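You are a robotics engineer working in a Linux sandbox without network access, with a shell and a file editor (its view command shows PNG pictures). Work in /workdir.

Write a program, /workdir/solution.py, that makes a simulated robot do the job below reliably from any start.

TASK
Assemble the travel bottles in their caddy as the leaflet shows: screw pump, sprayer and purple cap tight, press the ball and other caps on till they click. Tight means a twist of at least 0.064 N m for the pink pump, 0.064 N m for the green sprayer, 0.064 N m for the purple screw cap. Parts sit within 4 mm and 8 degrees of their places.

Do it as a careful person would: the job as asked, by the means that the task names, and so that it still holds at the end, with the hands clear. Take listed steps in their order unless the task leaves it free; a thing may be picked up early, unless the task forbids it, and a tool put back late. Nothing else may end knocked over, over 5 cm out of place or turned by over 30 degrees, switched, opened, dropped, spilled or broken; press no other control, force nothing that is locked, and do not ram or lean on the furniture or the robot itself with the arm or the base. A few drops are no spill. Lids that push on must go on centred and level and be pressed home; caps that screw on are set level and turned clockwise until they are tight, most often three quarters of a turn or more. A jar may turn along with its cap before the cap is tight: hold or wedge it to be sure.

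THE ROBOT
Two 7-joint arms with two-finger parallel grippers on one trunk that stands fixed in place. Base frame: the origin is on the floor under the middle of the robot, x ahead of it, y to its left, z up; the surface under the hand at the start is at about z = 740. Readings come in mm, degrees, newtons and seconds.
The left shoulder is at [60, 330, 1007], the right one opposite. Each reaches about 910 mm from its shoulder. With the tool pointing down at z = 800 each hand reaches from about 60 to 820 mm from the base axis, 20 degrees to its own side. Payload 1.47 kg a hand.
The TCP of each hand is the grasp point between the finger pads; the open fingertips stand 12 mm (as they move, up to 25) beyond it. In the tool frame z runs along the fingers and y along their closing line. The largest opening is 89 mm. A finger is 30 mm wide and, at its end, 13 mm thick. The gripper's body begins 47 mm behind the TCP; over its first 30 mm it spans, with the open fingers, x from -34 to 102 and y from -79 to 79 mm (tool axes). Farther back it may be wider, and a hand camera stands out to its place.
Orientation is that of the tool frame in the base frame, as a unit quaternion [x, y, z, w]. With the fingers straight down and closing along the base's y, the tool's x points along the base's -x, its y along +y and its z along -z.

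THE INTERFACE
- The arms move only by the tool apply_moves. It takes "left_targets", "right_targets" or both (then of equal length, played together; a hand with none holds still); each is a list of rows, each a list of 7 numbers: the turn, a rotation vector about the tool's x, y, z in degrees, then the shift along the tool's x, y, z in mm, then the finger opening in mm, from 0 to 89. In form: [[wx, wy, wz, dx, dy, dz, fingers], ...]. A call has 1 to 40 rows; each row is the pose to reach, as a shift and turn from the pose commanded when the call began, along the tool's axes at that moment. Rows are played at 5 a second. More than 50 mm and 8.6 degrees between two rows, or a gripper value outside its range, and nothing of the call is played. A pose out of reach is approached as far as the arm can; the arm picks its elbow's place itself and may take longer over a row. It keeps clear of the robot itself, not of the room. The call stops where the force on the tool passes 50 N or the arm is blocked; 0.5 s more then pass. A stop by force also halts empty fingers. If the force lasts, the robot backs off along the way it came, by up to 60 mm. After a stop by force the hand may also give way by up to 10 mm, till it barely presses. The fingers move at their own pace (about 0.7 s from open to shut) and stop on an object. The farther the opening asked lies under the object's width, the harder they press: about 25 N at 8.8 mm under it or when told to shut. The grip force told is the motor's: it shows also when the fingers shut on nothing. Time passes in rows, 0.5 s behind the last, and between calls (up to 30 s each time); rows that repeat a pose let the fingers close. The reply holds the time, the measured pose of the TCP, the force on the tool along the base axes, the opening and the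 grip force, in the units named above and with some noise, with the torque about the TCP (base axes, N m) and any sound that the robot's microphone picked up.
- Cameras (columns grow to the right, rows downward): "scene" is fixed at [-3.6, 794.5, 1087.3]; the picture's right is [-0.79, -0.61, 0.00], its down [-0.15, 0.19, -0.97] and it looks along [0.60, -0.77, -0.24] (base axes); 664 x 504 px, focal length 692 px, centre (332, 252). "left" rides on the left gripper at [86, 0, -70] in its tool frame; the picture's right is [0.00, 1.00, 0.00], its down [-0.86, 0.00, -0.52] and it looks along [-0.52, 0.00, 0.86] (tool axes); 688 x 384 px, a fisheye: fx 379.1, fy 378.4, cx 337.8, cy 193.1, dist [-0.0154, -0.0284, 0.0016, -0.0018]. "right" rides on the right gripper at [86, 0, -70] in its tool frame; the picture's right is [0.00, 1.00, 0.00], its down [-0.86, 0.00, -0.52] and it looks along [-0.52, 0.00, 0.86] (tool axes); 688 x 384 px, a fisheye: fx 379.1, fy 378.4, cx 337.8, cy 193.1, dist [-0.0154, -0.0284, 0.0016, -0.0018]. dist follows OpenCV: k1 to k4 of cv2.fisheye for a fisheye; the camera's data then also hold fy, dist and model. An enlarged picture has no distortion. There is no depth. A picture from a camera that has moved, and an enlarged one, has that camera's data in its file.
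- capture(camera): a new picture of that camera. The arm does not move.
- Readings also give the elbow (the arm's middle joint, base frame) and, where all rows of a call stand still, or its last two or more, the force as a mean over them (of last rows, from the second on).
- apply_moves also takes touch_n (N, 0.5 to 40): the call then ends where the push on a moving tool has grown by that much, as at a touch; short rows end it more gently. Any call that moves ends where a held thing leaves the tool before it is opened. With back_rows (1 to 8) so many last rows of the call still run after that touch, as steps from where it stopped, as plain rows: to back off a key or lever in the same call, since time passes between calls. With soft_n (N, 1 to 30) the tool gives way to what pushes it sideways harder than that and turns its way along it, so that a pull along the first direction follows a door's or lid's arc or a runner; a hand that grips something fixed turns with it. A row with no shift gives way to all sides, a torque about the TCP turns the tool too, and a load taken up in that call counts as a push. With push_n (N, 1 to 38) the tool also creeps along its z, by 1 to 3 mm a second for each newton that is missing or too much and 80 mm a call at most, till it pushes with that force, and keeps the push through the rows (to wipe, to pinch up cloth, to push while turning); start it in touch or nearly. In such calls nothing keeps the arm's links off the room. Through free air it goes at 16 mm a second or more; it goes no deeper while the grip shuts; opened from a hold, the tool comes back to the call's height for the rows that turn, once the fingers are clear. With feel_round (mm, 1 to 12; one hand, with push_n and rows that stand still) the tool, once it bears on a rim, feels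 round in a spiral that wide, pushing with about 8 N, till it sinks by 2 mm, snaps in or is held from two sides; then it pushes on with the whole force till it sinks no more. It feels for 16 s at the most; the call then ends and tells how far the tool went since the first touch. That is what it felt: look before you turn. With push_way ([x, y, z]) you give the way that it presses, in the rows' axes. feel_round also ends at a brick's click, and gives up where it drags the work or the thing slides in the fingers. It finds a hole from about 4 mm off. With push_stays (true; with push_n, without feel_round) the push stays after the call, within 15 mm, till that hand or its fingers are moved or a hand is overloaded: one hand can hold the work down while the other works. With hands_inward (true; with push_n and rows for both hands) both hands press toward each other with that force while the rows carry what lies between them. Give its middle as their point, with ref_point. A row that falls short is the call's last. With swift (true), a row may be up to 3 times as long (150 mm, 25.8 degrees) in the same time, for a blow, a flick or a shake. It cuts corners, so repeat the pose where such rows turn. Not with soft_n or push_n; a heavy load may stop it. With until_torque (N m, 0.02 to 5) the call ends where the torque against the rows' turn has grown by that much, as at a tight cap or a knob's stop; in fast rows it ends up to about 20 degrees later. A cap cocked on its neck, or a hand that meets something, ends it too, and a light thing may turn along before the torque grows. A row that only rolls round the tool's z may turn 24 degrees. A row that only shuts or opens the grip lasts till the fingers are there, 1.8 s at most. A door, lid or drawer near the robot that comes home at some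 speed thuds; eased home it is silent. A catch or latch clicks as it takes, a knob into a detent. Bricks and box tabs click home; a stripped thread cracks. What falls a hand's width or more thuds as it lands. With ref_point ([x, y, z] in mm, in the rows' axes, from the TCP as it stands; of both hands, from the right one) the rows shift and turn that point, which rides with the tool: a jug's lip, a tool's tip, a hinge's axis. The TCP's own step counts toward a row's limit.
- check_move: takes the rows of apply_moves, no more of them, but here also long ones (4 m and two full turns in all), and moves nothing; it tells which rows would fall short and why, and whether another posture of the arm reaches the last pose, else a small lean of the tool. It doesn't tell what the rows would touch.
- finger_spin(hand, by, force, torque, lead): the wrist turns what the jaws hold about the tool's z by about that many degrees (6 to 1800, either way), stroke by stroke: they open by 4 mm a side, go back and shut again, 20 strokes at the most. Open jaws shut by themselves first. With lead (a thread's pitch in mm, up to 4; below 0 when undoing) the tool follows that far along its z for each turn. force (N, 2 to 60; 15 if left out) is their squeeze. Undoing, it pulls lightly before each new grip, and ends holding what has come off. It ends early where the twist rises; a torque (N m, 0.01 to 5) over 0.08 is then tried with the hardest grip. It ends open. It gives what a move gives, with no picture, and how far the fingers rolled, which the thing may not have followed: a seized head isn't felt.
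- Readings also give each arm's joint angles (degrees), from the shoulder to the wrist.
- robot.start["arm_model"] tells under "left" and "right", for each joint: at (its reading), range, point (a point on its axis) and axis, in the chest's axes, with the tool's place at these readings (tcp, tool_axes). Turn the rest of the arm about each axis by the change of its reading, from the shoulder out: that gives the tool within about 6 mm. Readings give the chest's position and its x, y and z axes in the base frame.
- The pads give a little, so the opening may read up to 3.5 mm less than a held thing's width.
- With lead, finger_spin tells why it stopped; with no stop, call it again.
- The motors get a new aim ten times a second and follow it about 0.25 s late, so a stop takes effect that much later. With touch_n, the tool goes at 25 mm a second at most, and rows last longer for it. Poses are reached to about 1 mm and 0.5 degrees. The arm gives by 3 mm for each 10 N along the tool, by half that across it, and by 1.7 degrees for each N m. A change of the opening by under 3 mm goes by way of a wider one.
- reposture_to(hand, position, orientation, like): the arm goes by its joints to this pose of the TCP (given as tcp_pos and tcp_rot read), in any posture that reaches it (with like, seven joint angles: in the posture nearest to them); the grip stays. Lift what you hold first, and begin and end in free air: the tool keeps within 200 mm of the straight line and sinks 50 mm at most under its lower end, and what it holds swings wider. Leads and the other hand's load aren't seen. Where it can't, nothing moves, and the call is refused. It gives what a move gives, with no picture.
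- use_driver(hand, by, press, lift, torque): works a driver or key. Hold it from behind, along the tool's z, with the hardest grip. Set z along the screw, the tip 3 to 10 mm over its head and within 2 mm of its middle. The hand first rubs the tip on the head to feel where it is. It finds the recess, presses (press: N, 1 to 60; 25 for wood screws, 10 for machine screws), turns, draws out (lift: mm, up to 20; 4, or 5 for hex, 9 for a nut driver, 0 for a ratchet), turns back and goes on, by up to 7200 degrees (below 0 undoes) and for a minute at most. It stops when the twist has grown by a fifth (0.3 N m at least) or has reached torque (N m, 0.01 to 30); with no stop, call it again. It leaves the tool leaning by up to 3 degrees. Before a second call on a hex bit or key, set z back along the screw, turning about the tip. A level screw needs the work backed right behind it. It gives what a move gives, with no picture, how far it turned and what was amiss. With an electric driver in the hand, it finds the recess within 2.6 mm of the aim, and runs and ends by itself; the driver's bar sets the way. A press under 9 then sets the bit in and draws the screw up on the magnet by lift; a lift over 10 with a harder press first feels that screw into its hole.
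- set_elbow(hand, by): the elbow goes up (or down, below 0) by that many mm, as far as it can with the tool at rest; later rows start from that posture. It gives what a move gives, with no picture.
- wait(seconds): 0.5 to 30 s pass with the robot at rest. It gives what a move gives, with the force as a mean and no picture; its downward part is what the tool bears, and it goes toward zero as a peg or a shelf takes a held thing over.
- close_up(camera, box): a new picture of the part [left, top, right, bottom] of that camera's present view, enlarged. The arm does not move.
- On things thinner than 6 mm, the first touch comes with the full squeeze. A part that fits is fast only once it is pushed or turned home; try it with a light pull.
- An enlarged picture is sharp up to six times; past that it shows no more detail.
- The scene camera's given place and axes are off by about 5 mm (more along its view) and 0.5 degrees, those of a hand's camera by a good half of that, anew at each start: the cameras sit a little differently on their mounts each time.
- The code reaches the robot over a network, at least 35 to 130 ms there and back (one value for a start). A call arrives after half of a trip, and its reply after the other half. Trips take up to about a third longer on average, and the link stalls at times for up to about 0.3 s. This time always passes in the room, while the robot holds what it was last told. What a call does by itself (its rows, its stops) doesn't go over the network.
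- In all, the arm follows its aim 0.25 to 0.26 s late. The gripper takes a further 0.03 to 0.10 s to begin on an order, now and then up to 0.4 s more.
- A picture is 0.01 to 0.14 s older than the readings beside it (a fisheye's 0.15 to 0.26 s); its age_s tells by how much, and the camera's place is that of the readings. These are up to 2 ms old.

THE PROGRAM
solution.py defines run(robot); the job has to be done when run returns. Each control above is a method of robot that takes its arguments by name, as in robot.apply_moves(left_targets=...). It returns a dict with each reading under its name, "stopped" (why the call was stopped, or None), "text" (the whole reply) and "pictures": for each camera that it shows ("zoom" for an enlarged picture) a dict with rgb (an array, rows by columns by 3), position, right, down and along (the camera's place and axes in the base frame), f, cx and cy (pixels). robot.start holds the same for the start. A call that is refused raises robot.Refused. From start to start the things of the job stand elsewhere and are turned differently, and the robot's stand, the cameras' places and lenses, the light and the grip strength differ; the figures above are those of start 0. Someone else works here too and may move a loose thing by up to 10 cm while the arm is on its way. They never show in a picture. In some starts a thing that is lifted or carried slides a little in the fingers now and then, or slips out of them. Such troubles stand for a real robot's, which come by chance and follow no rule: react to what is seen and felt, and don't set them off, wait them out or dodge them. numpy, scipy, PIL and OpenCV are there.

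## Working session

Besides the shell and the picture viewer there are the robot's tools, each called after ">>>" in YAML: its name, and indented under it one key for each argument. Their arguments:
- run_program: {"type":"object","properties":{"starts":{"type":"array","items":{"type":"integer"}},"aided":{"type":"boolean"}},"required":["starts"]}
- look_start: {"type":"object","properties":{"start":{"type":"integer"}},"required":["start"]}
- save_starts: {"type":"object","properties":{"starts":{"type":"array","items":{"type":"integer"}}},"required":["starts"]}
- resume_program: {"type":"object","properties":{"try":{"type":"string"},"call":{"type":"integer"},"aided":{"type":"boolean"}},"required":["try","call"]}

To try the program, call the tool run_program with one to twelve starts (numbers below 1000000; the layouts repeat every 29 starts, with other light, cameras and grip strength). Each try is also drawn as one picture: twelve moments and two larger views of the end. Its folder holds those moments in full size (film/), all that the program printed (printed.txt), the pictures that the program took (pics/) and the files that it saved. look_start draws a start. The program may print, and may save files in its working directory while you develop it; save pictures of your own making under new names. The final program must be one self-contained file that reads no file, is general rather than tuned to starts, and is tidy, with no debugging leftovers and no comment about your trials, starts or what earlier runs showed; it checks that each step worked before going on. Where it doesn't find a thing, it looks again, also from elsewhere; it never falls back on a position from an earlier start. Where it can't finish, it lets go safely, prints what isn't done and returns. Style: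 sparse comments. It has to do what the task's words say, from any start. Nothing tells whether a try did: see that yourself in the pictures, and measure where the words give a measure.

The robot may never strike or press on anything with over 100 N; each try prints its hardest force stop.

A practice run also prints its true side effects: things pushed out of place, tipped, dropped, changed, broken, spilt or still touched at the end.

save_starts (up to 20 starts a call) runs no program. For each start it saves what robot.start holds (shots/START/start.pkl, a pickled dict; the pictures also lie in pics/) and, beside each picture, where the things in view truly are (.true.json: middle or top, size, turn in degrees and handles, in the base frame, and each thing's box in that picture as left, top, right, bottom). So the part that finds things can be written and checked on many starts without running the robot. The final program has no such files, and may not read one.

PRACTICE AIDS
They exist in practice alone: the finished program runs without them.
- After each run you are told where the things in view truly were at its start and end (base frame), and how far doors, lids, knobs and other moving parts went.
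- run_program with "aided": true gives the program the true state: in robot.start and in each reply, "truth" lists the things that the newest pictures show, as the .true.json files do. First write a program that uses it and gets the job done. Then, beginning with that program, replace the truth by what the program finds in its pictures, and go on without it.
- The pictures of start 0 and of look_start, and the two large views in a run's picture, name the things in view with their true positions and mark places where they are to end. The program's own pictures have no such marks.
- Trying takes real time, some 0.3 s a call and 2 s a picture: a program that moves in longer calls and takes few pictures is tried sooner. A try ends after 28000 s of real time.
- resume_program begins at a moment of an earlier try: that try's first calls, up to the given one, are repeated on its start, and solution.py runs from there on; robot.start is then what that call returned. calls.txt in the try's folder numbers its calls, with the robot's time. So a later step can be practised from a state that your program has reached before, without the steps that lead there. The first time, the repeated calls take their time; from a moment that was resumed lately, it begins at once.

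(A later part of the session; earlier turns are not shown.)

```bash
cd /workdir/dev; ls; mkdir -p bak/v32; cp p[1-7]_*.py bak/v32/; python3 build.py; wc -l ../solution.py; cat build.py
```

```text
__pycache__
bak
build.py
cal-0.5.pkl
cal-1.pkl
cal0.pkl
cat.py
collect.py
cover.py
crops.py
devwrap.py
dl.py
e.py
ed.py
elb.py
ends.pkl
errs.py
ex.py
fake.py
fk.py
held.pkl
ins.py
lg.sh
lib0.py
m_left_0.png
m_left_16.png
m_left_24.png
m_left_8.png
m_right_0.png
m_right_16.png
m_right_24.png
m_right_8.png
m_scene_0.png
m_scene_12.png
m_scene_18.png
m_scene_24.png
m_scene_6.png
mont.py
o0.txt
o1.txt
ok.py
p1_arm.py
p2_shapes.py
p3_view.py
p4_things.py
p5_scene.py
p6_plan.py
p7_job.py
pa.sh
pa0.txt
pa1.txt
plan_all.py
rect.py
refind.py
show.py
t1.py
t2.py
t3.py
t4.py
t5.py
t6.py
t7.py
t8.py
t9.py
t_ball.py
t_cal.py
t_cal2.py
t_caps.py
t_caps2.py
t_caps3.py
t_col.py
t_col2.py
t_ends.py
t_ends2.py
t_ends3.py
t_flip.py
t_flip2.py
t_held.py
t_held2.py
t_held3.py
t_held4.py
t_held5.py
t_hold.py
t_lie.py
t_lie2.py
t_lie3.py
t_out.py
t_tilt.py
t_tilt2.py
t_tilt3.py
t_tilt4.py
t_tilt5.py
topmap.py
truth.py
v.png
v1.png
x_ball.py
x_caps.py
x_drop.py
x_survey.py
2021 lines
2020 ../solution.py
import sys,glob
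s=''.join(open(f).read() for f in sorted(glob.glob('/workdir/dev/p[1-9]_*.py')))
if 'final' not in sys.argv:
    for a in sys.argv[1:]: s+='\n'+open(f'/workdir/dev/{a}.py').read()
    s+=open('/workdir/dev/devwrap.py').read()
compile(s,'solution.py','exec'); open('/workdir/solution.py','w').write(s); print(len(s.split('\n')),'lines')
```

```bash
cd /workdir/dev; cat p1_arm.py p2_shapes.py
```

```text
"""Assembles the travel bottle set: bottles into the caddy, pump, sprayer, ball, screw cap, press caps."""
import collections
import copy
import functools
import itertools

import cv2
import numpy as np
from scipy import ndimage
from scipy.optimize import least_squares
from scipy.spatial import ConvexHull
from scipy.spatial.transform import Rotation

UP = np.array([0.0, 0.0, 1.0])
DOWN_TOOL = np.diag([-1.0, 1.0, -1.0])
LENS = np.array([86.0, 0.0, -70.0])
ARM_REACH = 636.0
TABLE = 740.0

# log(red / green) and log(blue / green), with white at zero
CHROMA = {'white': (0.0, 0.0), 'felt': (-0.11, 0.14), 'wood': (0.10, -0.16), 'pink': (0.44, 0.17),
          'green': (-0.42, -0.15), 'purple': (0.16, 0.40), 'lilac': (0.11, 0.26)}
LAYERS = [*CHROMA, 'dark', 'light', 'grey']
CUPS = {'pink': -59.5, 'green': 0.0, 'purple': 59.5}
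HOLDER = (-75.5, 0.0, 11.0)
SLANTS = (0, 180, *(side * slant for slant in (20, 35, 45, 55, 70, 80, 90, 100, 110, 135, 160) for side in (1, -1)))
# hand poses of a survey: x and y from the board's middle, z, the camera's bearing, the lean
SURVEY = ((40, 220, 1030, -135, 0), (120, 150, 1070, 0, 30), (-120, 300, 1030, 0, 30), (-120, 220, 1070, 45, 15),
          (40, 220, 1070, 45, 0))
EASY_JOINTS = [-80.0, 25.0, 120.0, 115.0, -20.0, 80.0, 20.0]
COMFORT, PATIENCE = 8.0, 7
CREEP = np.array([12.0, 0.0, 0.0])  # how far screwing tends to shift the caddy
PRESS, SCREW_PUSH, TIGHT = 16.0, 13.0, 0.10


class Trouble(Exception):
    """A step did not go as planned."""


def unit(v):
    v = np.asarray(v, float)
    return v / np.sqrt((v * v).sum(-1, keepdims=True) + 1e-18)


def cross(a, b):
    return a.take([1, 2, 0], -1) * b.take([2, 0, 1], -1) - a.take([2, 0, 1], -1) * b.take([1, 2, 0], -1)


def turn(rotvec):
    return Rotation.from_rotvec(rotvec, degrees=True).as_matrix()


def rotvec(matrix):
    return Rotation.from_matrix(matrix).as_rotvec(degrees=True)


def heading(degrees):
    a = np.radians(degrees)
    return np.stack([np.cos(a), np.sin(a), np.zeros_like(a)], -1)


def bearing(v):
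    return np.degrees(np.arctan2(v[..., 1], v[..., 0]))


def wrap(degrees):
    return (degrees + 180.0) % 360.0 - 180.0


def angle(a, b):
    return np.degrees(np.arccos(np.clip(np.sum(unit(a) * unit(b), -1), -1, 1)))


def swing(a, b):
    """Rotation vector of the shortest turn from direction a to direction b."""
    return unit(cross(a, b)) * np.asarray(angle(a, b))[..., None]


def alike(axes, R, degrees):
    return np.einsum('...ij,ij->...', axes, R) > 1 + 2 * np.cos(np.radians(degrees))


def attitude(yaw, lean=(0.0, 0.0, 0.0)):
    """Tool axes: pointing down with the camera towards the bearing yaw, then leant by a rotation vector."""
    return turn(lean) @ turn(np.multiply.outer(np.asarray(yaw) - 180.0, UP)) @ DOWN_TOOL


def yaw_and_lean(R):
    lean = swing(-UP, R[..., :, 2])
    return bearing(np.einsum('...ji,...j->...i', turn(lean), R[..., :, 0])), lean


def fingertip(opening):
    """How far the fingertips stand beyond the TCP; they swing on 55 mm links."""
    return np.sqrt(55.0 ** 2 - (opening / 2 - 9.0) ** 2) - 30.0


class Arm:
    def __init__(self, job, side):
        self.job, self.robot, self.side = job, job.robot, side
        self.sign = 1.0 if side == 'left' else -1.0
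        start = self.robot.start
        self.shoulder = np.array(start['chest position']) + start['arm_model'][side]['point'][0]
        self.aim_p, self.aim_R = self.pose()
        self.opening = 89.0
        self.mount, self.cast = np.zeros(6), np.zeros(2)
        self.first_view = View(self, start['pictures'][side])
        self.part = self.load = None

    def reading(self, name):
        return self.job.reply[f'{self.side}_{name}']

    def pose(self):
        return np.array(self.reading('tcp_pos')), Rotation.from_quat(self.reading('tcp_rot')).as_matrix()

    def outward(self, p):
        return bearing(np.asarray(p) - self.shoulder)

    def stretch(self, p, R):
        """Distance from the shoulder to the wrist for a tool pose."""
        z = R[..., :, 2]
        d = p - 247.0 * z - self.shoulder
        along = np.sum(d * z, -1)
        across = np.linalg.norm(d - along[..., None] * z, axis=-1)
        return np.hypot(across - 76.0, along)

    def wrist(self, p, R, near=0.0):
        """The camera's bearing from the outward direction; the last joint ends at about half a turn."""
        return near + wrap(yaw_and_lean(R)[0] - self.outward(p) - near)

    def wrist_now(self):
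        return self.wrist(self.aim_p, self.aim_R, self.sign * self.reading('joint angles')[6])

    def cramped(self):
        return max(map(abs, self.reading('joint angles')[:5:2])) > 145.0 or self.reading('elbow')[2] < 1100.0

    def tuck(self, lowest=0.0):
        """Raises an elbow that is low or swings towards the wall; returns how many rows are safe from there."""
        _, y, z = self.reading('elbow')
        if z < lowest or y > self.job.scene.wall - 200.0 and z < 1280.0:
            self.job.call('set_elbow', hand=self.side, by=300.0)
        return int(np.clip((self.job.scene.wall - 130.0 - self.reading('elbow')[1]) / 15.0, 4, 39))

    def unwind(self):
        """Rises, and goes by the joints to a posture that leaves them room on all sides."""
        self.job.rise(self)
        if self.aim_p[2] < 980.0:
            self.go(self.drawn_in(np.array([*self.aim_p[:2], 990.0]), self.aim_R))
        p = np.array([430.0, 130.0 * self.sign, 1040.0])
        R = attitude(self.outward(p))
        for _ in range(2):
            try:
                reply = self.job.call('reposture_to', hand=self.side, position=p.tolist(), like=EASY_JOINTS,
                                      orientation=Rotation.from_matrix(R).as_quat().tolist())
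                self.arrived((p, R), reply)
                return
            except self.robot.Refused:
                self.go(p, R)

    def drawn_in(self, p, R, least=0.0):
        """The point, moved towards the shoulder till it is in easy reach."""
        points = p - np.arange(least, 400.0, 10.0)[:, None] * heading(self.outward(p))
        return points[np.argmax(self.stretch(points, R) < ARM_REACH - 12)]

    def path(self, goals, step=48.0):
        """Poses from the present aim through the goals, never turning through the last joint's stop."""
        p0, R0, w0 = self.aim_p, self.aim_R, self.wrist_now()
        poses = []
        for p1, R1 in goals:
            w1 = self.wrist(p1, R1, w0)
            if abs(w1) > 172 and abs(w1) > abs(w0) + 5:
                w1 = wrap(w1)
            yaw0, yaw1 = self.outward(p0) + w0, self.outward(p1) + w1
            lean0, lean1 = yaw_and_lean(R0)[1], yaw_and_lean(R1)[1]
            tilt = np.linalg.norm(lean1 - lean0)
            n = int(max(np.linalg.norm(p1 - p0) / step, tilt / 6.0)) + 1
            spare = np.sqrt(max((8.0 * n) ** 2 - tilt ** 2, 0.0)) * (1.0 if tilt < 1 else 0.7)
            roll = np.sign(yaw1 - yaw0) * max(abs(yaw1 - yaw0) - spare, 0.0)
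            if abs(roll) > 16:
                rolls = int(abs(roll) / 23.0) + 1
            else:
                n, roll, rolls = n + int(np.ceil(abs(roll) / 4.0)), 0.0, 0
            first = p0[2] >= p1[2] - 20 and abs(w1) < abs(w0) or p0[2] > p1[2] + 20
            if first:
                poses += [(p0, attitude(yaw0 + roll * k / rolls, lean0)) for k in range(1, rolls + 1)]
            a, b = (yaw0 + roll, yaw1) if first else (yaw0, yaw1 - roll)
            for t in np.arange(1, n + 1) / n:
                poses.append((p0 + t * (p1 - p0), attitude(a + t * (b - a), lean0 + t * (lean1 - lean0))))
            if not first:
                poses += [(p1, attitude(b + roll * k / rolls, lean1)) for k in range(1, rolls + 1)]
            p0, R0, w0 = p1, R1, w1
        return poses

    def rows(self, poses):
        rows, last = [], np.zeros(3)
        for p, R in poses:
            short = rotvec(self.aim_R.T @ R)
            last = min((short, short - 360.0 * unit(short)), key=lambda r: np.linalg.norm(r - last))
            rows.append([*last.tolist(), *(self.aim_R.T @ (p - self.aim_p)).tolist(), float(self.opening)])
        return rows

    def can_follow(self, poses):
        picked = poses[::-(len(poses) // 40 + 1)][::-1]
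        try:
            reply = self.robot.check_move(**{f'{self.side}_targets': self.rows(picked)})
        except self.robot.Refused:
            return False
        return 'fall short' not in reply['text']

    def play(self, poses, **options):
        """Runs the poses; returns why they were cut short, or None."""
        for k in range(0, len(poses), 40):
            chunk = poses[k:k + 40]
            reply = self.job.call('apply_moves', **{f'{self.side}_targets': self.rows(chunk)}, **options)
            cut = self.arrived(chunk[-1], reply, 'push_n' in options)
            if cut:
                return cut
        return None

    def arrived(self, goal, reply, pushed=False):
        """Keeps track of the commanded pose, which the rows of the next call start from."""
        p, R = self.pose()
        cut = reply['stopped'] or ('out of reach' if f'{self.side} hand out of reach' in reply['text'] else None)
        self.aim_p, self.aim_R = goal
        if cut or pushed:
            self.aim_p = p
            if angle(R[:, 0], self.aim_R[:, 0]) > 0.5 or angle(R[:, 2], self.aim_R[:, 2]) > 1.0:
                self.aim_R = R
        elif np.linalg.norm(self.reading('contact_force')) < 2.5:
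            miss = p - self.aim_p
            self.aim_p = self.aim_p + np.where(abs(miss) > 3.0, 0.8, 0.2) * miss
            slant = rotvec(R @ self.aim_R.T)
            self.aim_R = turn(slant * (1.0 if np.linalg.norm(slant) > 1.0 else 0.3)) @ self.aim_R
        return cut

    def go(self, p=None, R=None, step=48.0, **options):
        goal = (self.aim_p if p is None else np.asarray(p, float), self.aim_R if R is None else R)
        return self.play(self.path([goal], step), **options)

    def steer(self, p, R=None, **options):
        """Like go, but reckoned from where the tool really is."""
        now_p, now_R = self.pose()
        return self.go(self.aim_p + p - now_p, None if R is None else R @ now_R.T @ self.aim_R, **options)

    def trim(self, p, tolerance):
        for _ in range(5):
            miss = p - self.pose()[0]
            size = np.linalg.norm(miss * [1, 1, 0.5])
            if size < tolerance:
                return
            self.play([(self.aim_p + miss * (0.9 if size > 1.5 else 0.5), self.aim_R)] * 2)

    def rolled(self, degrees, step):
        count = int(np.ceil(abs(degrees) / step))
        return [(self.aim_p, self.aim_R @ turn(degrees * k / count * UP)) for k in range(1, count + 1)]

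    def push(self, force, rows, **options):
        """Creeps straight down with that force."""
        return self.play([(self.aim_p, self.aim_R)] * min(int(rows), 40), push_n=force,
                         push_way=(-self.aim_R[2]).tolist(), **options)

    def grip(self, opening):
        self.opening = opening
        self.play([(self.aim_p, self.aim_R)])
        return self.reading('width')

    def grips(self, part):
        return -4.0 < self.reading('width') - 2 * part.radius < 2.5

    def check_grip(self):
        if not self.grips(self.load):
            raise Trouble(f'the {self.part.name} has slipped')

    def held(self):
        p, R = self.pose()
        return self.load.at(p + R @ self.load.p, R @ self.load.R)

    def hold(self, part):
        """Notes how a part lies in the hand; the pads centre it."""
        p, R = self.pose()
        axis = unit(R.T @ part.axis * [1, 0, 1])
        middle = np.mean(part.grip)
        self.load = part.at(R.T @ (part.point(middle * UP) - p) * [1, 0, 1] - axis * middle, upright(axis))

    def points(self):
        if self.load is None:
            return hand_points(max(round(self.opening), 10))
        return np.concatenate([hand_points(self.load.spread), self.load.point(self.load.skin)])

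    def look(self, points=None):
        """A picture from the hand camera, enlarged to the points if there are any."""
        self.job.call('wait', seconds=0.5)
        if points is None:
            return View(self, self.job.call('capture', camera=self.side)['pictures'][self.side])
        (p, R), first = self.pose(), self.first_view
        pixels, size = first.project(first.p + (points - p) @ R @ first.R.T), first.rgb.shape[1::-1]
        low = np.clip(pixels.min(0) - 30, 0, np.subtract(size, 60))
        high = np.clip(pixels.max(0) + 30, low + 60, size)
        reply = self.job.call('close_up', camera=self.side, box=[int(v) for v in (*low, *high)])
        return View(self, reply['pictures']['zoom'])


def within(points, low, high):
    x, y, z = np.moveaxis(points, -1, 0)
    return (x > low[0]) & (x < high[0]) & (y > low[1]) & (y < high[1]) & (z > low[2]) & (z < high[2])


class Solid:
    """A convex piece of a thing. 'dark' and 'light' are flat marks, such as a mouth; no colour means not looked for."""

    def __init__(self, colour, corners):
        self.colour, self.corners = colour, np.array(corners, float)
        self.planes = np.unique(ConvexHull(self.corners).equations.round(4), axis=0)
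        self.low, self.high = self.corners.min(0), self.corners.max(0)

    def gap(self, points, far):
        """Distance of points from the piece, up to far; negative inside."""
        gaps = np.full(points.shape[:-1], far, np.float32)
        near = within(points, self.low - far, self.high + far)
        gaps[near] = np.minimum((points[near] @ self.planes[:, :3].T + self.planes[:, 3]).max(-1), far)
        return gaps

    def hit(self, eye, rays):
        rate = rays @ self.planes[:, :3].T + 1e-12
        t = -(self.planes[:, :3] @ eye + self.planes[:, 3]) / rate
        enter, leave = np.where(rate < 0, t, 0.0).max(-1), np.where(rate > 0, t, np.inf).min(-1)
        return np.where(enter < leave, enter, np.inf)

    def outline(self, eye, spacing):
        """Points of the silhouette as seen from eye, and their outward normals."""
        d = self.corners - eye
        along = unit(unit(d).mean(0))
        a = unit(cross(along, np.array([0.31, 0.83, 0.46])))
        flat = d @ np.array([a, cross(along, a)]).T / np.maximum(d @ along, 1.0)[:, None]
        order = cv2.convexHull(flat.astype(np.float32), returnPoints=False)[:, 0]
        start, edge = d[order], d[np.roll(order, -1)] - d[order]
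        normal = cross(edge, start)
        length = np.linalg.norm(normal, axis=1) / np.linalg.norm(start, axis=1)
        normal = unit(normal) * np.sign(-normal @ along)[:, None]
        ends = np.cumsum(length)
        count = int(ends[-1] / spacing) + 4
        s = (np.arange(count) + 0.5) * ends[-1] / count
        k = np.searchsorted(ends, s)
        return eye + start[k] + edge[k] * (1 - (ends[k] - s) / length[k])[:, None], normal[k]


def round_solid(colour, *rings, at=(0.0, 0.0)):
    circle = heading(np.arange(0.0, 360.0, 15.0)) * 1.005
    return Solid(colour, np.concatenate([circle * r + [*at, z] for z, r in rings]))


def disc(colour, z, r, at=(0.0, 0.0)):
    return round_solid(colour, (z - 0.05, r), (z + 0.05, r), at=at)


def box(colour, xs, ys, zs):
    return Solid(colour, [(x, y, z) for x in xs for y in ys for z in zs])


def rounded_rectangle(half_x, half_y, radius, z):
    directions = heading(np.arange(11.25, 360.0, 22.5))
    return np.sign(directions) * [half_x - radius, half_y - radius, 0] + directions * radius + z * UP


class Thing:
    """A rigid thing; p and R place its own frame, whose z is up when it stands as it should."""

    def __init__(self, name, solids, spacing=2.5):
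        self.name, self.solids, self.spacing = name, solids, spacing
        self.body = [s for s in solids if s.colour not in ('dark', 'light')]
        self.corners = np.concatenate([s.corners for s in self.body])
        self.middle = (self.corners.min(0) + self.corners.max(0)) / 2
        self.size = np.linalg.norm(self.corners - self.middle, axis=1).max()
        self.p, self.R = None, np.eye(3)

    @property
    def axis(self):
        return self.R[:, 2]

    @property
    def centre(self):
        return self.point(self.middle)

    def point(self, local):
        return self.p + np.asarray(local, float) @ self.R.T

    def local(self, points):
        return (points - self.p) @ self.R

    def at(self, p, R):
        twin = copy.copy(self)
        twin.p, twin.R = np.array(p, float), R
        return twin

    def gap(self, points, far=20.0):
        corners = self.point(self.corners)
        gaps = np.full(points.shape[:-1], far, np.float32)
        near = within(points, corners.min(0) - far, corners.max(0) + far)
        if near.any():
            local = self.local(points[near])
            gaps[near] = np.min([s.gap(local, far) for s in self.body], 0)
        return gaps

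    def hit(self, eye, points):
        """For the ray to each point: where it meets the thing (1 is at the point), and the colour there."""
        rays = points - eye
        if np.linalg.norm(cross(unit(rays), self.centre - eye), axis=-1).min(initial=np.inf) > self.size:
            return np.full(len(points), np.inf), np.full(len(points), -1)
        t = np.array([s.hit(self.local(eye), rays @ self.R) for s in self.body])
        return t.min(0), np.array([LAYERS.index(s.colour) if s.colour else -1 for s in self.body])[t.argmin(0)]

    def hides(self, eye, points):
        return self.hit(eye, points)[0] < 0.99

    def outline(self, view, others=()):
        """The edges that show in a view: points, outward normals and the colour inside."""
        eye = self.local(view.eye)
        solids = [s for s in self.solids if s.colour]
        pieces = [s.outline(eye, self.spacing) for s in solids]
        points, normals = (np.concatenate(column) for column in zip(*pieces))
        colours = np.repeat([LAYERS.index(s.colour) for s in solids], [len(p) for p, _ in pieces])
        rays = points + 0.8 * normals - eye
        shown = np.ones(len(points), bool)
        for solid in (s for s in self.body if s.colour):
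            t = solid.hit(eye, rays)
            shown &= np.where(colours == LAYERS.index(solid.colour), np.isinf(t), t > 1 - 2.5 / np.linalg.norm(eye))
        points, normals = self.point(points), normals @ self.R.T
        shown &= view.clear(points)
        points, normals, colours = points[shown], normals[shown], colours[shown]
        nearest, backdrop = np.full(len(points), np.inf), np.full(len(points), -1)
        for other in others:
            t, colour = other.hit(view.eye, points + 0.8 * normals)
            nearest, backdrop = np.minimum(t, nearest), np.where(t < nearest, colour, backdrop)
        shown = (nearest > 0.99) & (backdrop != colours)
        return points[shown], normals[shown], colours[shown]
```

>>> run_program:
  starts: [277,242,282]
  aided: true

```text
start 277: the program ran to its end; ended at 954 s after 743 calls; force stops 0; side effects: none; picture: runs/033_start277/film.png
truly, at the start (base frame, mm): white bottle caddy middle [405.0, -40.0, 762.0], turned -90.0 degrees; pink travel bottle middle [327.0, 238.0, 786.0], turned -83.0 degrees; green travel bottle middle [517.0, -53.0, 786.0], turned -127.0 degrees; purple travel bottle middle [526.0, 200.0, 786.0], turned 68.0 degrees; pink pump middle [337.0, -266.0, 761.0], turned -61.0 degrees; pink bottle cap middle [444.0, -200.0, 762.0], turned -8.0 degrees; green sprayer middle [609.0, -99.0, 758.0], turned -137.0 degrees; green bottle cap middle [594.0, -272.0, 753.0], turned -159.0 degrees; white roller ball middle [520.0, -125.0, 769.0], turned -90.0 degrees; purple screw cap middle [330.0, -148.0, 763.0], turned -10.0 degrees; blue felt board middle [435.0, -40.0, 744.0], turned -90.0 degrees; wooden pump rack middle [520.0, -200.0, 780.0], turned -90.0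 degrees; folded lilac t-shirt middle [469.0, -534.0, 769.0], turned -89.0 degrees; folded lilac t-shirt middle [486.0, -529.0, 749.0], turned -91.0 degrees
truly, at the end (base frame, mm): white bottle caddy middle [416.0, -41.0, 762.0], turned -90.0 degrees; pink travel bottle middle [416.0, 19.0, 790.0], turned -103.0 degrees; green travel bottle middle [416.0, -41.0, 790.0], turned -135.0 degrees; purple travel bottle middle [415.0, -102.0, 790.0], turned 30.0 degrees; pink pump middle [416.0, 19.0, 810.0], turned -16.0 degrees; pink bottle cap middle [416.0, 19.0, 847.0], turned -10.0 degrees; green sprayer middle [416.0, -41.0, 809.0], turned -101.0 degrees; green bottle cap middle [416.0, -41.0, 846.0], turned -142.0 degrees; white roller ball middle [415.0, -102.0, 832.0], turned -97.0 degrees; purple screw cap middle [415.0, -102.0, 832.0], turned 44.0 degrees; lilac t-shirt middle [547.0, 448.0, 788.0]; white washing basket middle [525.0, 440.0, 785.0], turned -180.0 degrees; folded lilac t-shirt middle [469.0, -534.0, 769.0], turned -89.0 degrees; folded lilac t-shirt middle [486.0, -529.0, 749.0], turned -91.0 degrees
All parts are in place and fast.
finished 9 calls 743 sim 953.7 cpu 97

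start 242: the program ran to its end; ended at 1112 s after 835 calls; force stops 0; side effects: none; picture: runs/033_start242/film.png
truly, at the start (base frame, mm): white bottle caddy middle [433.0, 300.0, 762.0], turned -64.0 degrees; pink travel bottle middle [247.0, 213.0, 786.0], turned -128.0 degrees; green travel bottle middle [247.0, 6.0, 786.0], turned -143.0 degrees; purple travel bottle middle [555.0, 19.0, 778.0], turned -76.0 degrees; pink pump middle [530.0, 226.0, 757.0], turned -43.0 degrees; pink bottle cap middle [382.0, -155.0, 762.0], turned -70.0 degrees; green sprayer middle [530.0, -104.0, 761.0], turned 82.0 degrees; green bottle cap middle [218.0, -130.0, 753.0], turned -94.0 degrees; white roller ball middle [470.0, -25.0, 769.0], turned -90.0 degrees; purple screw cap middle [260.0, -205.0, 763.0], turned -171.0 degrees; wooden pump rack middle [470.0, -100.0, 780.0], turned -90.0 degrees; lilac t-shirt middle [497.0, 548.0, 788.0]; white washing basket middle [475.0, 540.0, 785.0], turned -180.0 degrees; blue felt board middle [385.0, 60.0, 744.0], turned -90.0 degrees; travel bottle leaflet middle [697.0, 89.0, 873.0], turned -87.0 degrees
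truly, at the end (base frame, mm): white bottle caddy middle [449.0, 268.0, 762.0], turned -65.0 degrees; pink travel bottle middle [424.0, 322.0, 790.0], turned -99.0 degrees; green travel bottle middle [449.0, 269.0, 790.0], turned -110.0 degrees; purple travel bottle middle [474.0, 214.0, 790.0], turned -51.0 degrees; pink pump middle [424.0, 322.0, 810.0], turned 74.0 degrees; pink bottle cap middle [424.0, 322.0, 847.0], turned -45.0 degrees; green sprayer middle [449.0, 269.0, 809.0], turned 40.0 degrees; green bottle cap middle [449.0, 269.0, 846.0], turned 130.0 degrees; white roller ball middle [474.0, 214.0, 832.0], turned -54.0 degrees; purple screw cap middle [474.0, 214.0, 832.0], turned -107.0 degrees; lilac t-shirt middle [497.0, 548.0, 788.0]; white washing basket middle [475.0, 540.0, 785.0], turned -180.0 degrees; folded lilac t-shirt middle [419.0, -434.0, 769.0], turned -89.0 degrees; folded lilac t-shirt middle [436.0, -429.0, 749.0], turned -91.0 degrees
All parts are in place and fast.
finished 9 calls 835 sim 1112.3 cpu 137

start 282: the program ran to its end; ended at 1015 s after 777 calls; force stops 0; side effects: none; picture: runs/033_start282/film.png
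truly, at the start (base frame, mm): white bottle caddy middle [397.0, -3.0, 762.0], turned 176.0 degrees; pink travel bottle middle [381.0, -97.0, 786.0], turned -37.0 degrees; green travel bottle middle [457.0, 123.0, 786.0], turned -14.0 degrees; purple travel bottle middle [612.0, 50.0, 786.0], turned 99.0 degrees; pink pump middle [460.0, -366.0, 761.0], turned -152.0 degrees; pink bottle cap middle [374.0, -237.0, 762.0], turned -36.0 degrees; green sprayer middle [633.0, -174.0, 758.0], turned 57.0 degrees; green bottle cap middle [318.0, -289.0, 753.0], turned 133.0 degrees; white roller ball middle [570.0, -175.0, 769.0], turned -90.0 degrees; purple screw cap middle [597.0, -98.0, 763.0], turned 82.0 degrees; wooden pump rack middle [570.0, -250.0, 780.0], turned -90.0 degrees; folded lilac t-shirt middle [519.0, -584.0, 769.0], turned -89.0 degrees; folded lilac t-shirt middle [536.0, -579.0, 749.0], turned -91.0 degrees; blue felt board middle [485.0, -90.0, 744.0], turned -90.0 degrees
truly, at the end (base frame, mm): white bottle caddy middle [428.0, 1.0, 762.0], turned 176.0 degrees; pink travel bottle middle [488.0, -3.0, 790.0], turned -38.0 degrees; green travel bottle middle [428.0, 1.0, 790.0], turned -22.0 degrees; purple travel bottle middle [368.0, 6.0, 790.0], turned 72.0 degrees; pink pump middle [488.0, -3.0, 810.0], turned -57.0 degrees; pink bottle cap middle [488.0, -3.0, 847.0], turned 3.0 degrees; green sprayer middle [428.0, 1.0, 809.0], turned -36.0 degrees; green bottle cap middle [428.0, 1.0, 846.0], turned 157.0 degrees; purple screw cap middle [368.0, 6.0, 832.0], turned 57.0 degrees; lilac t-shirt middle [597.0, 398.0, 788.0]; white washing basket middle [575.0, 390.0, 785.0], turned -180.0 degrees; folded lilac t-shirt middle [519.0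, -584.0, 769.0], turned -89.0 degrees; folded lilac t-shirt middle [536.0, -579.0, 749.0], turned -91.0 degrees
TROUBLE 672 the green cap does not sit right
Setback: the green cap does not sit right.
All parts are in place and fast.
finished 9 calls 777 sim 1014.6 cpu 91
```

```bash
cd /workdir/dev; cat p3_view.py p4_things.py
```

```text
class View:
    """One picture of a hand camera."""

    def __init__(self, arm, picture):
        self.arm, self.rgb = arm, picture['rgb']
        self.given_eye = np.array(picture['position'])
        self.given_axes = np.array([picture[k] for k in ('right', 'down', 'along')])
        self.p, self.R = arm.pose()
        self.focal = np.array([picture['f'], picture.get('fy', picture['f'])])
        self.centre = np.array([picture['cx'], picture['cy']])
        self.dist = np.array(picture['dist'], float) if picture.get('model') == 'fisheye' else None
        self.layers = {}
        self.place()
        self.mask = np.zeros(self.rgb.shape[:2], np.uint8)
        self.mask[4:-4, 4:-4] = 255
        self.cover(finger_boxes(arm.reading('width')))

    def cover(self, pieces):
        """Leaves out what lies behind convex pieces, given by their corners in the tool frame."""
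        for corners in pieces:
            uv = self.project(self.p + corners @ self.R.T).clip(-5000, 5000).astype(np.int32)
            cv2.fillConvexPoly(self.mask, cv2.convexHull(uv), 0)

    def place(self):
        self.eye = self.given_eye + self.R @ self.arm.mount[:3]
        self.axes = self.given_axes @ turn(self.R @ self.arm.mount[3:]).T

    def project(self, points):
        d = np.asarray(points - self.eye, np.float32).reshape(-1, 3)
        x, y, z = self.axes.astype(np.float32) @ d.T
        if self.dist is None:
            scale = 1 / np.maximum(z, 1e-3)
        else:
            r = np.sqrt(x * x + y * y + 1e-9)
            t = np.minimum(np.arctan2(r, z), 1.25)
            (k1, k2, k3, k4), s = self.dist.tolist(), t * t
            scale = t * (1 + s * (k1 + s * (k2 + s * (k3 + s * k4)))) / r
        (fx, fy), (cx, cy) = self.focal.tolist(), self.centre.tolist()
        return np.stack([x * scale * fx + cx, y * scale * fy + cy], -1).reshape(*np.shape(points)[:-1], 2)

    def ground(self, pixels, z):
        q = (np.asarray(pixels, float) - self.centre) / self.focal
        if self.dist is not None:
            q = cv2.fisheye.undistortPoints(q.reshape(-1, 1, 2), np.eye(3), self.dist).reshape(q.shape)
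        d = np.concatenate([q, np.ones_like(q[..., :1])], -1) @ self.axes
        return self.eye + d * (z - self.eye[2]) / np.minimum(d[..., 2:], -1e-3)

    def pixel_size(self, point):
        return np.linalg.norm(point - self.eye) / self.focal[0]

    def sample(self, image, points):
        uv = self.project(points).reshape(-1, 2)
        padded = np.resize(uv, (len(uv) // 512 + 1, 512, 2))
        values = cv2.remap(image, padded, None, cv2.INTER_LINEAR, borderMode=cv2.BORDER_REPLICATE)
        return values.ravel()[:len(uv)].reshape(points.shape[:-1])

    def clear(self, points):
        return self.sample(self.mask, points) > 250

    def logs(self):
        return np.log(cv2.GaussianBlur(self.rgb.astype(np.float32), (0, 0), 0.7) + 8.0)

    def layer(self, colour):
        """Each pixel's share of a colour, or its darkness or lightness, from 0 to 255."""
        if colour not in self.layers:
            logs = self.logs()
            if colour not in CHROMA:
                share = (logs.mean(-1) - 2.6) / 3.0
                share = 1 - share if colour == 'dark' else share
            else:
                chroma = logs[..., ::2] - logs[..., 1:2] - self.arm.cast.astype(np.float32)
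                own = np.array(CHROMA[colour], np.float32)
                rivals = [np.array(c, np.float32) for name, c in CHROMA.items()
                          if name not in (colour, 'lilac') and {name, colour} != {'lilac', 'purple'}]
                share = 2 * np.min([(chroma - c) @ ((own - c) / np.sum((own - c) ** 2)) for c in rivals], 0) - 0.5
            self.layers[colour] = (share.clip(0, 1) * 255).astype(np.uint8)
        return self.layers[colour]

    def share(self, colour, points):
        return self.sample(self.layer(colour), points) / (255.0 if colour in CHROMA else 50.0)

    def shares(self, colours, points):
        """Like share, with a layer's number for each entry of the first axis."""
        values = np.zeros(points.shape[:-1], np.float32)
        for k in np.unique(colours):
            values[colours == k] = self.share(LAYERS[k], points[colours == k])
        return values


def finger_boxes(opening):
    tip, w = fingertip(opening), opening / 2
    spans = ((16.0, (w - 0.5, w + 15.0), (tip - 42.0, tip + 1.0)), (14.0, (w, w + 36.0), (-48.0, tip - 30.0)))
    return [np.array([(x, side * y, z) for x in (-half, half) for y in ys for z in zs])
            for half, ys, zs in spans for side in (-1, 1)]


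def colour_cast(views):
    """The camera's chroma of white, from the blue felt and the table in its pictures."""
    logs = np.concatenate([v.logs()[::3, ::3].reshape(-1, 3) for v in views])
    logs = logs[(logs[:, 1] > 4.1) & (logs.max(1) < 5.5)]
    edges = np.arange(-0.605, 0.61, 0.01)
    counts = ndimage.gaussian_filter(np.histogram2d(*(logs[:, ::2] - logs[:, 1:2]).T, [edges, edges])[0], 1.0)
    both = (counts * np.roll(counts, (-20, 29), (0, 1)) ** 0.3)[35:59, 63:85]
    felt = np.array(np.unravel_index(both.argmax(), both.shape)) + [-25, 3]
    return felt / 100.0 - CHROMA['felt']


def felt_matches(views, board):
    """Pixel pairs that show the same spot of the felt in two views."""
    grid = board.point(np.stack([*np.mgrid[-300:300, -160:160], np.zeros((600, 320))], -1))
    maps = []
    for view in views:
        light = view.sample(view.logs().mean(-1), grid)
        felt = (ndimage.uniform_filter(view.share('felt', grid), 5) > 0.5) & view.clear(grid)
        maps.append((cv2.GaussianBlur(light, (0, 0), 0.8) - cv2.GaussianBlur(light, (0, 0), 3.0),
                     cv2.erode(felt.astype(np.uint8), np.ones((37, 37)))))
    matches = []
    for i, j in zip(*np.triu_indices(len(views), 1)):
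        spots = np.argwhere((maps[i][1] & maps[j][1])[34:-34:16, 34:-34:16]) * 16 + 34
        pairs = []
        for r, c in spots[::len(spots) // 30 + 1]:
            fit = cv2.matchTemplate(maps[j][0][r - 34:r + 35, c - 34:c + 35], maps[i][0][r - 16:r + 17, c - 16:c + 17],
                                    cv2.TM_CCOEFF_NORMED)
            a, b = np.unravel_index(fit.argmax(), fit.shape)
            if fit[a, b] > 0.45 and 0 < a < 36 and 0 < b < 36:
                shift = [a - 18 + peak(*fit[a - 1:a + 2, b]), b - 18 + peak(*fit[a, b - 1:b + 2]), 0]
                pairs.append((grid[r, c], grid[r, c] + board.R @ shift))
        if pairs:
            pairs = np.array(pairs)
            matches.append((views[i], views[i].project(pairs[:, 0]), views[j], views[j].project(pairs[:, 1])))
    return matches


def peak(before, top, after):
    return (after - before) / np.maximum(2 * (2 * top - before - after), 1e-6)


def calibrate(arms, views, board):
    """Finds how the cameras really sit on the hands, and the height of the felt."""
    matches = felt_matches(views, board)
    height = board.p[2]

    def misses(x):
        for arm, mount in zip(arms, x[:-1].reshape(-1, 6)):
            arm.mount = mount * [1, 1, 1, 0.1, 0.1, 0.1]
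        for view in views:
            view.place()
        gaps = [(a.ground(u, height + x[-1]) - b.ground(v, height + x[-1]))[:, :2].ravel() for a, u, b, v in matches]
        return np.concatenate(gaps + [0.1 * x])

    best = least_squares(misses, np.zeros(6 * len(arms) + 1), loss='soft_l1', f_scale=0.3, max_nfev=30).x
    misses(best)
    board.p[2] = height + best[-1]


def either_way(colours, contrast):
    """Grey may be lighter or darker than what lies behind it."""
    return np.where(colours[:, None] == LAYERS.index('grey'), 1.5 * abs(contrast), contrast)


def edges(thing, view, reach, others=()):
    """For each edge point of the thing: the offset to the best edge in the picture, and that edge's contrast."""
    points, normals, colours = thing.outline(view, others)
    if not len(points):
        return points, normals, np.zeros(0), np.zeros(0)
    step = reach / 8
    wide = int(np.clip(np.ceil(2.5 * view.pixel_size(thing.centre) / step), 3, 24))
    offsets = (np.arange(-9 - wide, 9 + wide) + 0.5) * step
    sums = np.pad(view.shares(colours, points[:, None] + offsets[:, None] * normals[:, None]), ((0, 0), (1, 0))).cumsum(1)
    contrast = either_way(colours, (2 * sums[:, wide:-wide] - sums[:, :-2 * wide] - sums[:, 2 * wide:]) / wide)
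    k = (contrast * (1 - 0.3 * np.linspace(-1, 1, 19) ** 2))[:, 1:-1].argmax(1) + 1
    before, top, after = (contrast[np.arange(len(k)), k + d] for d in (-1, 0, 1))
    return points, normals, (k - 9 + peak(before, top, after).clip(-1, 1)) * step, top.clip(0, 1)


def fit(thing, views, reaches=(6, 4, 2.5, 1.5), shift=10.0, twist=15.0, others=(), axes=np.eye(3)):
    """Moves the thing onto its edges in the views. shift and twist: how far it may be off, along and about the axes."""
    loose = np.concatenate([np.broadcast_to(shift, 3), np.radians(np.broadcast_to(twist, 3)), [0.25]])
    moved = np.zeros(7)
    for reach in reaches if views else ():
        centre = thing.centre
        found = [edges(thing, view, reach, others) for view in views]
        points, normals, offset, contrast = (np.concatenate(column) for column in zip(*found))
        noise = np.concatenate([np.full(len(f[0]), 0.3 + v.pixel_size(centre)) for f, v in zip(found, views)])
        rows = np.column_stack([normals @ axes, cross(points - centre, normals) @ axes, np.ones(len(points))])
        step, moved[6] = np.zeros(7), 0.0
        for tolerance in (1.0, 0.5, 0.3):
            weight = (contrast / noise) ** 2 / (1 + ((offset - rows @ step) / (tolerance * reach)) ** 2)
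            step = np.linalg.solve((rows.T * weight) @ rows + np.diag(loose ** -2.0),
                                   (rows.T * weight) @ offset - moved / loose ** 2)
        moved += step
        rotation = turn(np.degrees(axes @ step[3:6]))
        thing.p, thing.R = centre + axes @ step[:3] + rotation @ (thing.p - centre), rotation @ thing.R
    return likeness(thing, views, others)


def likeness(thing, views, others=(), reach=1.0):
    """How well the thing's edges show where it is thought to be, from 0 to 1."""
    contrast = np.concatenate([edges(thing, view, reach, others)[3] for view in views] + [np.zeros(8)])
    return contrast.mean()


def sweep(thing, views, turns, shifts, blur):
    """The best of many placings of the thing: turned to each of turns about its centre, then shifted."""
    centre, tried = thing.centre, []
    for R in turns:
        twin = thing.at(centre - R @ thing.middle, R)
        twin.spacing = thing.spacing * 2.5
        total, count = np.zeros(len(shifts)), 8
        for view in views:
            points, normals, colours = twin.outline(view)
            probes = points[:, None, None] + shifts[:, None] + np.array([[-blur], [blur]]) * normals[:, None, None]
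            values = view.shares(colours, probes)
            total, count = total + either_way(colours, values[..., 0] - values[..., 1]).clip(-0.3, 1).sum(0), count + len(points)
        tried.append((total.max() / count, thing.at(twin.p + shifts[total.argmax()], R)))
    return max(tried, key=lambda pair: pair[0])[1]


def lattice(half, step, heights=(0.0,)):
    line = np.arange(-half, half + 0.1, step)
    return np.array([(x, y, z) for x in line for y in line for z in heights])


class Part(Thing):
    """A round part. Its origin is the middle of its lower end (for a pump, of its collar).

    grip: the stretch of its axis that the fingers may hold; spread: their opening as they come and leave.
    entry, rest, home: its heights over the cup's floor where it begins to fit, sits loosely, and is fast."""

    def __init__(self, name, kind, colour, solids, radius, grip, heights, cup=None, screws=False):
        super().__init__(name, solids)
        self.kind, self.colour, self.cup, self.screws = kind, colour, cup or colour, screws
        self.radius, self.grip, self.spread = radius, grip, round(2 * radius + 10)
        self.entry, self.rest, self.home = heights
        self.tried, self.shelved, self.missed, self.handles = [], [], [], []
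        self.handled = self.engaged = False
        rings = [solid.corners.reshape(-1, 24, 3)[:, ::3] for solid in self.body]
        self.skin = np.concatenate([np.linspace(a, b, int((b - a)[0, 2] / 8) + 2)
                                    for solid in rings for a, b in zip(solid, solid[1:])]).reshape(-1, 3)
        self.middle = np.mean(grip) * UP
        self.size = np.linalg.norm(self.corners - self.middle, axis=1).max()

    def shaded(self):
        """The part as it looks between the fingers, where white shows only as a step in brightness."""
        twin = Thing(self.name, [Solid('grey' if s.colour in ('white', None) else s.colour, s.corners) for s in self.solids], 1.2)
        twin.middle = self.middle
        return twin.at(self.p, self.R)

    def variants(self):
        """The part as it is held to be put on, then as it may be held in tight places, only to be moved."""
        twins = [self]
        for margin in (10, 5):
            for radius, grip in [(self.radius, self.grip)] * (margin < 10) + self.handles:
                twins.append(self.at(self.p, self.R))
                twins[-1].radius, twins[-1].grip, twins[-1].spread = radius, grip, round(2 * radius + margin)
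        return twins


def make_bottle(colour):
    solids = [round_solid(colour, (0, 16.5), (0.5, 17), (59, 17), (62, 14)), round_solid(colour, (62, 8.5), (76, 8.5)),
              disc('dark', 76, 6)]
    return Part(f'{colour} bottle', 'bottle', colour, solids, 17.0, (2.0, 59.0), (24.0, 0.0, 0.0))


def make_pump(name, colour, head):
    solids = [round_solid(colour, (0, 12.5), (17.5, 12.5)), round_solid('white', (-50.5, 1.6), (-8, 1.6)),
              round_solid('white', (-9, 1.6), (-5.5, 3.4), (0, 3.4)), round_solid('white', (17.5, 9.6), (24.5, 9.6)),
              round_solid('white', (head[0], 6.2), (head[1], 6.2))]
    pump = Part(name, 'pump', colour, solids, 12.5, (0.0, 17.5), (76.0, 69.5, 64.3), screws=True)
    pump.handles = [(6.2, head), (1.6, (-50.0, -10.0))]
    return pump


def make_cap(name, colour, height, screws=False):
    solids = [round_solid(colour, (0, 12.5), (height - 1.5, 12.5), (height, 11.0)), disc('dark', 0, 10.0)]
    heights = (86.0, 70.0, 64.3) if screws else (88.8, 82.5, 81.8)
    return Part(name, 'cap', colour, solids, 12.5, (0.0, height - 1.5), heights, screws=screws)


def make_ball():
    solids = [round_solid('white', (7, 7.5), (15, 7.5), (18, 5.5)), round_solid('white', (0, 4.9), (1.5, 5.4), (7, 5.4)),
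              round_solid(None, (18, 4.7), (19.8, 3.3), (21, 0.8))]
    return Part('roller ball', 'ball', 'white', solids, 7.5, (8.7, 14.3), (76.0, 71.0, 69.0), cup='purple')


def make_steps():
    """The parts, in the steps of the leaflet."""
    return [[make_bottle(colour) for colour in CUPS],
            [make_pump('pink pump', 'pink', (31.0, 39.5)), make_pump('green sprayer', 'green', (24.5, 37.5))],
            [make_ball()], [make_cap('purple screw cap', 'purple', 31.0, screws=True)],
            [make_cap('green cap', 'green', 26.0), make_cap('pink cap', 'pink', 28.0)]]


def make_caddy():
    solids = [box('white', (-92, 92), (-28, 28), (0, 4))]
    for colour, x in CUPS.items():
        solids += [round_solid('white', (4, 21), (28, 21), at=(x, 0)), box(colour, (x - 14, x + 14), (-26, -23), (4, 15)),
                   disc('light', 28, 21, at=(x, 0)), disc('dark', 28, 18, at=(x, 0))]
    caddy = Thing('caddy', solids, 3.5)
    caddy.radius, caddy.spread = 21.0, 52
    return caddy


def make_board():
    return Thing('board', [box('felt', (-277.0, 277.0), (-137.0, 137.0), (-0.2, 0.0))], 12.0)


def make_rack():
    return Thing('rack', [box('white', (-95.5, 95.5), (-28, 28), (0, 4)), box('wood', (-30, 88), (-20, 20), (60, 64)),
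                          box('wood', (-30, -25), (-20, 20), (4, 60)), box('wood', (83, 88), (-20, 20), (4, 60)),
                          round_solid('wood', (4, 10), (18, 10), at=HOLDER[:2])], 4.0)


def make_leaflet():
    return Thing('leaflet', [Solid('white', [(x, y, z) for y in (-210, 210) for x, z in ((0, 0), (96, 265), (192, 0))])], 12.0)


def make_basket():
    return Thing('basket', [Solid('white', np.concatenate([rounded_rectangle(150, 120, 25, 0),
                                                           rounded_rectangle(155, 125, 30, 90)])),
                            round_solid(None, (80, 95), (120, 80), (148, 40), at=(22, 8))], 12.0)


def make_shirt():
    return Thing('shirt', [box('lilac', (-172, 172), (-138, 138), (0, 39))], 12.0)


def upright(axis):
    """Axes of a round part whose own axis points the given way."""
    return turn(swing(UP, unit(axis) + [1e-6, 0, 0]))


def joined(things):
    """Several things as one, in the frame of the first."""
    first = things[0]
    solids = [Solid(s.colour, first.local(t.point(s.corners))) for t in things for s in t.solids]
    return Thing(first.name, solids, first.spacing).at(first.p, first.R)
```

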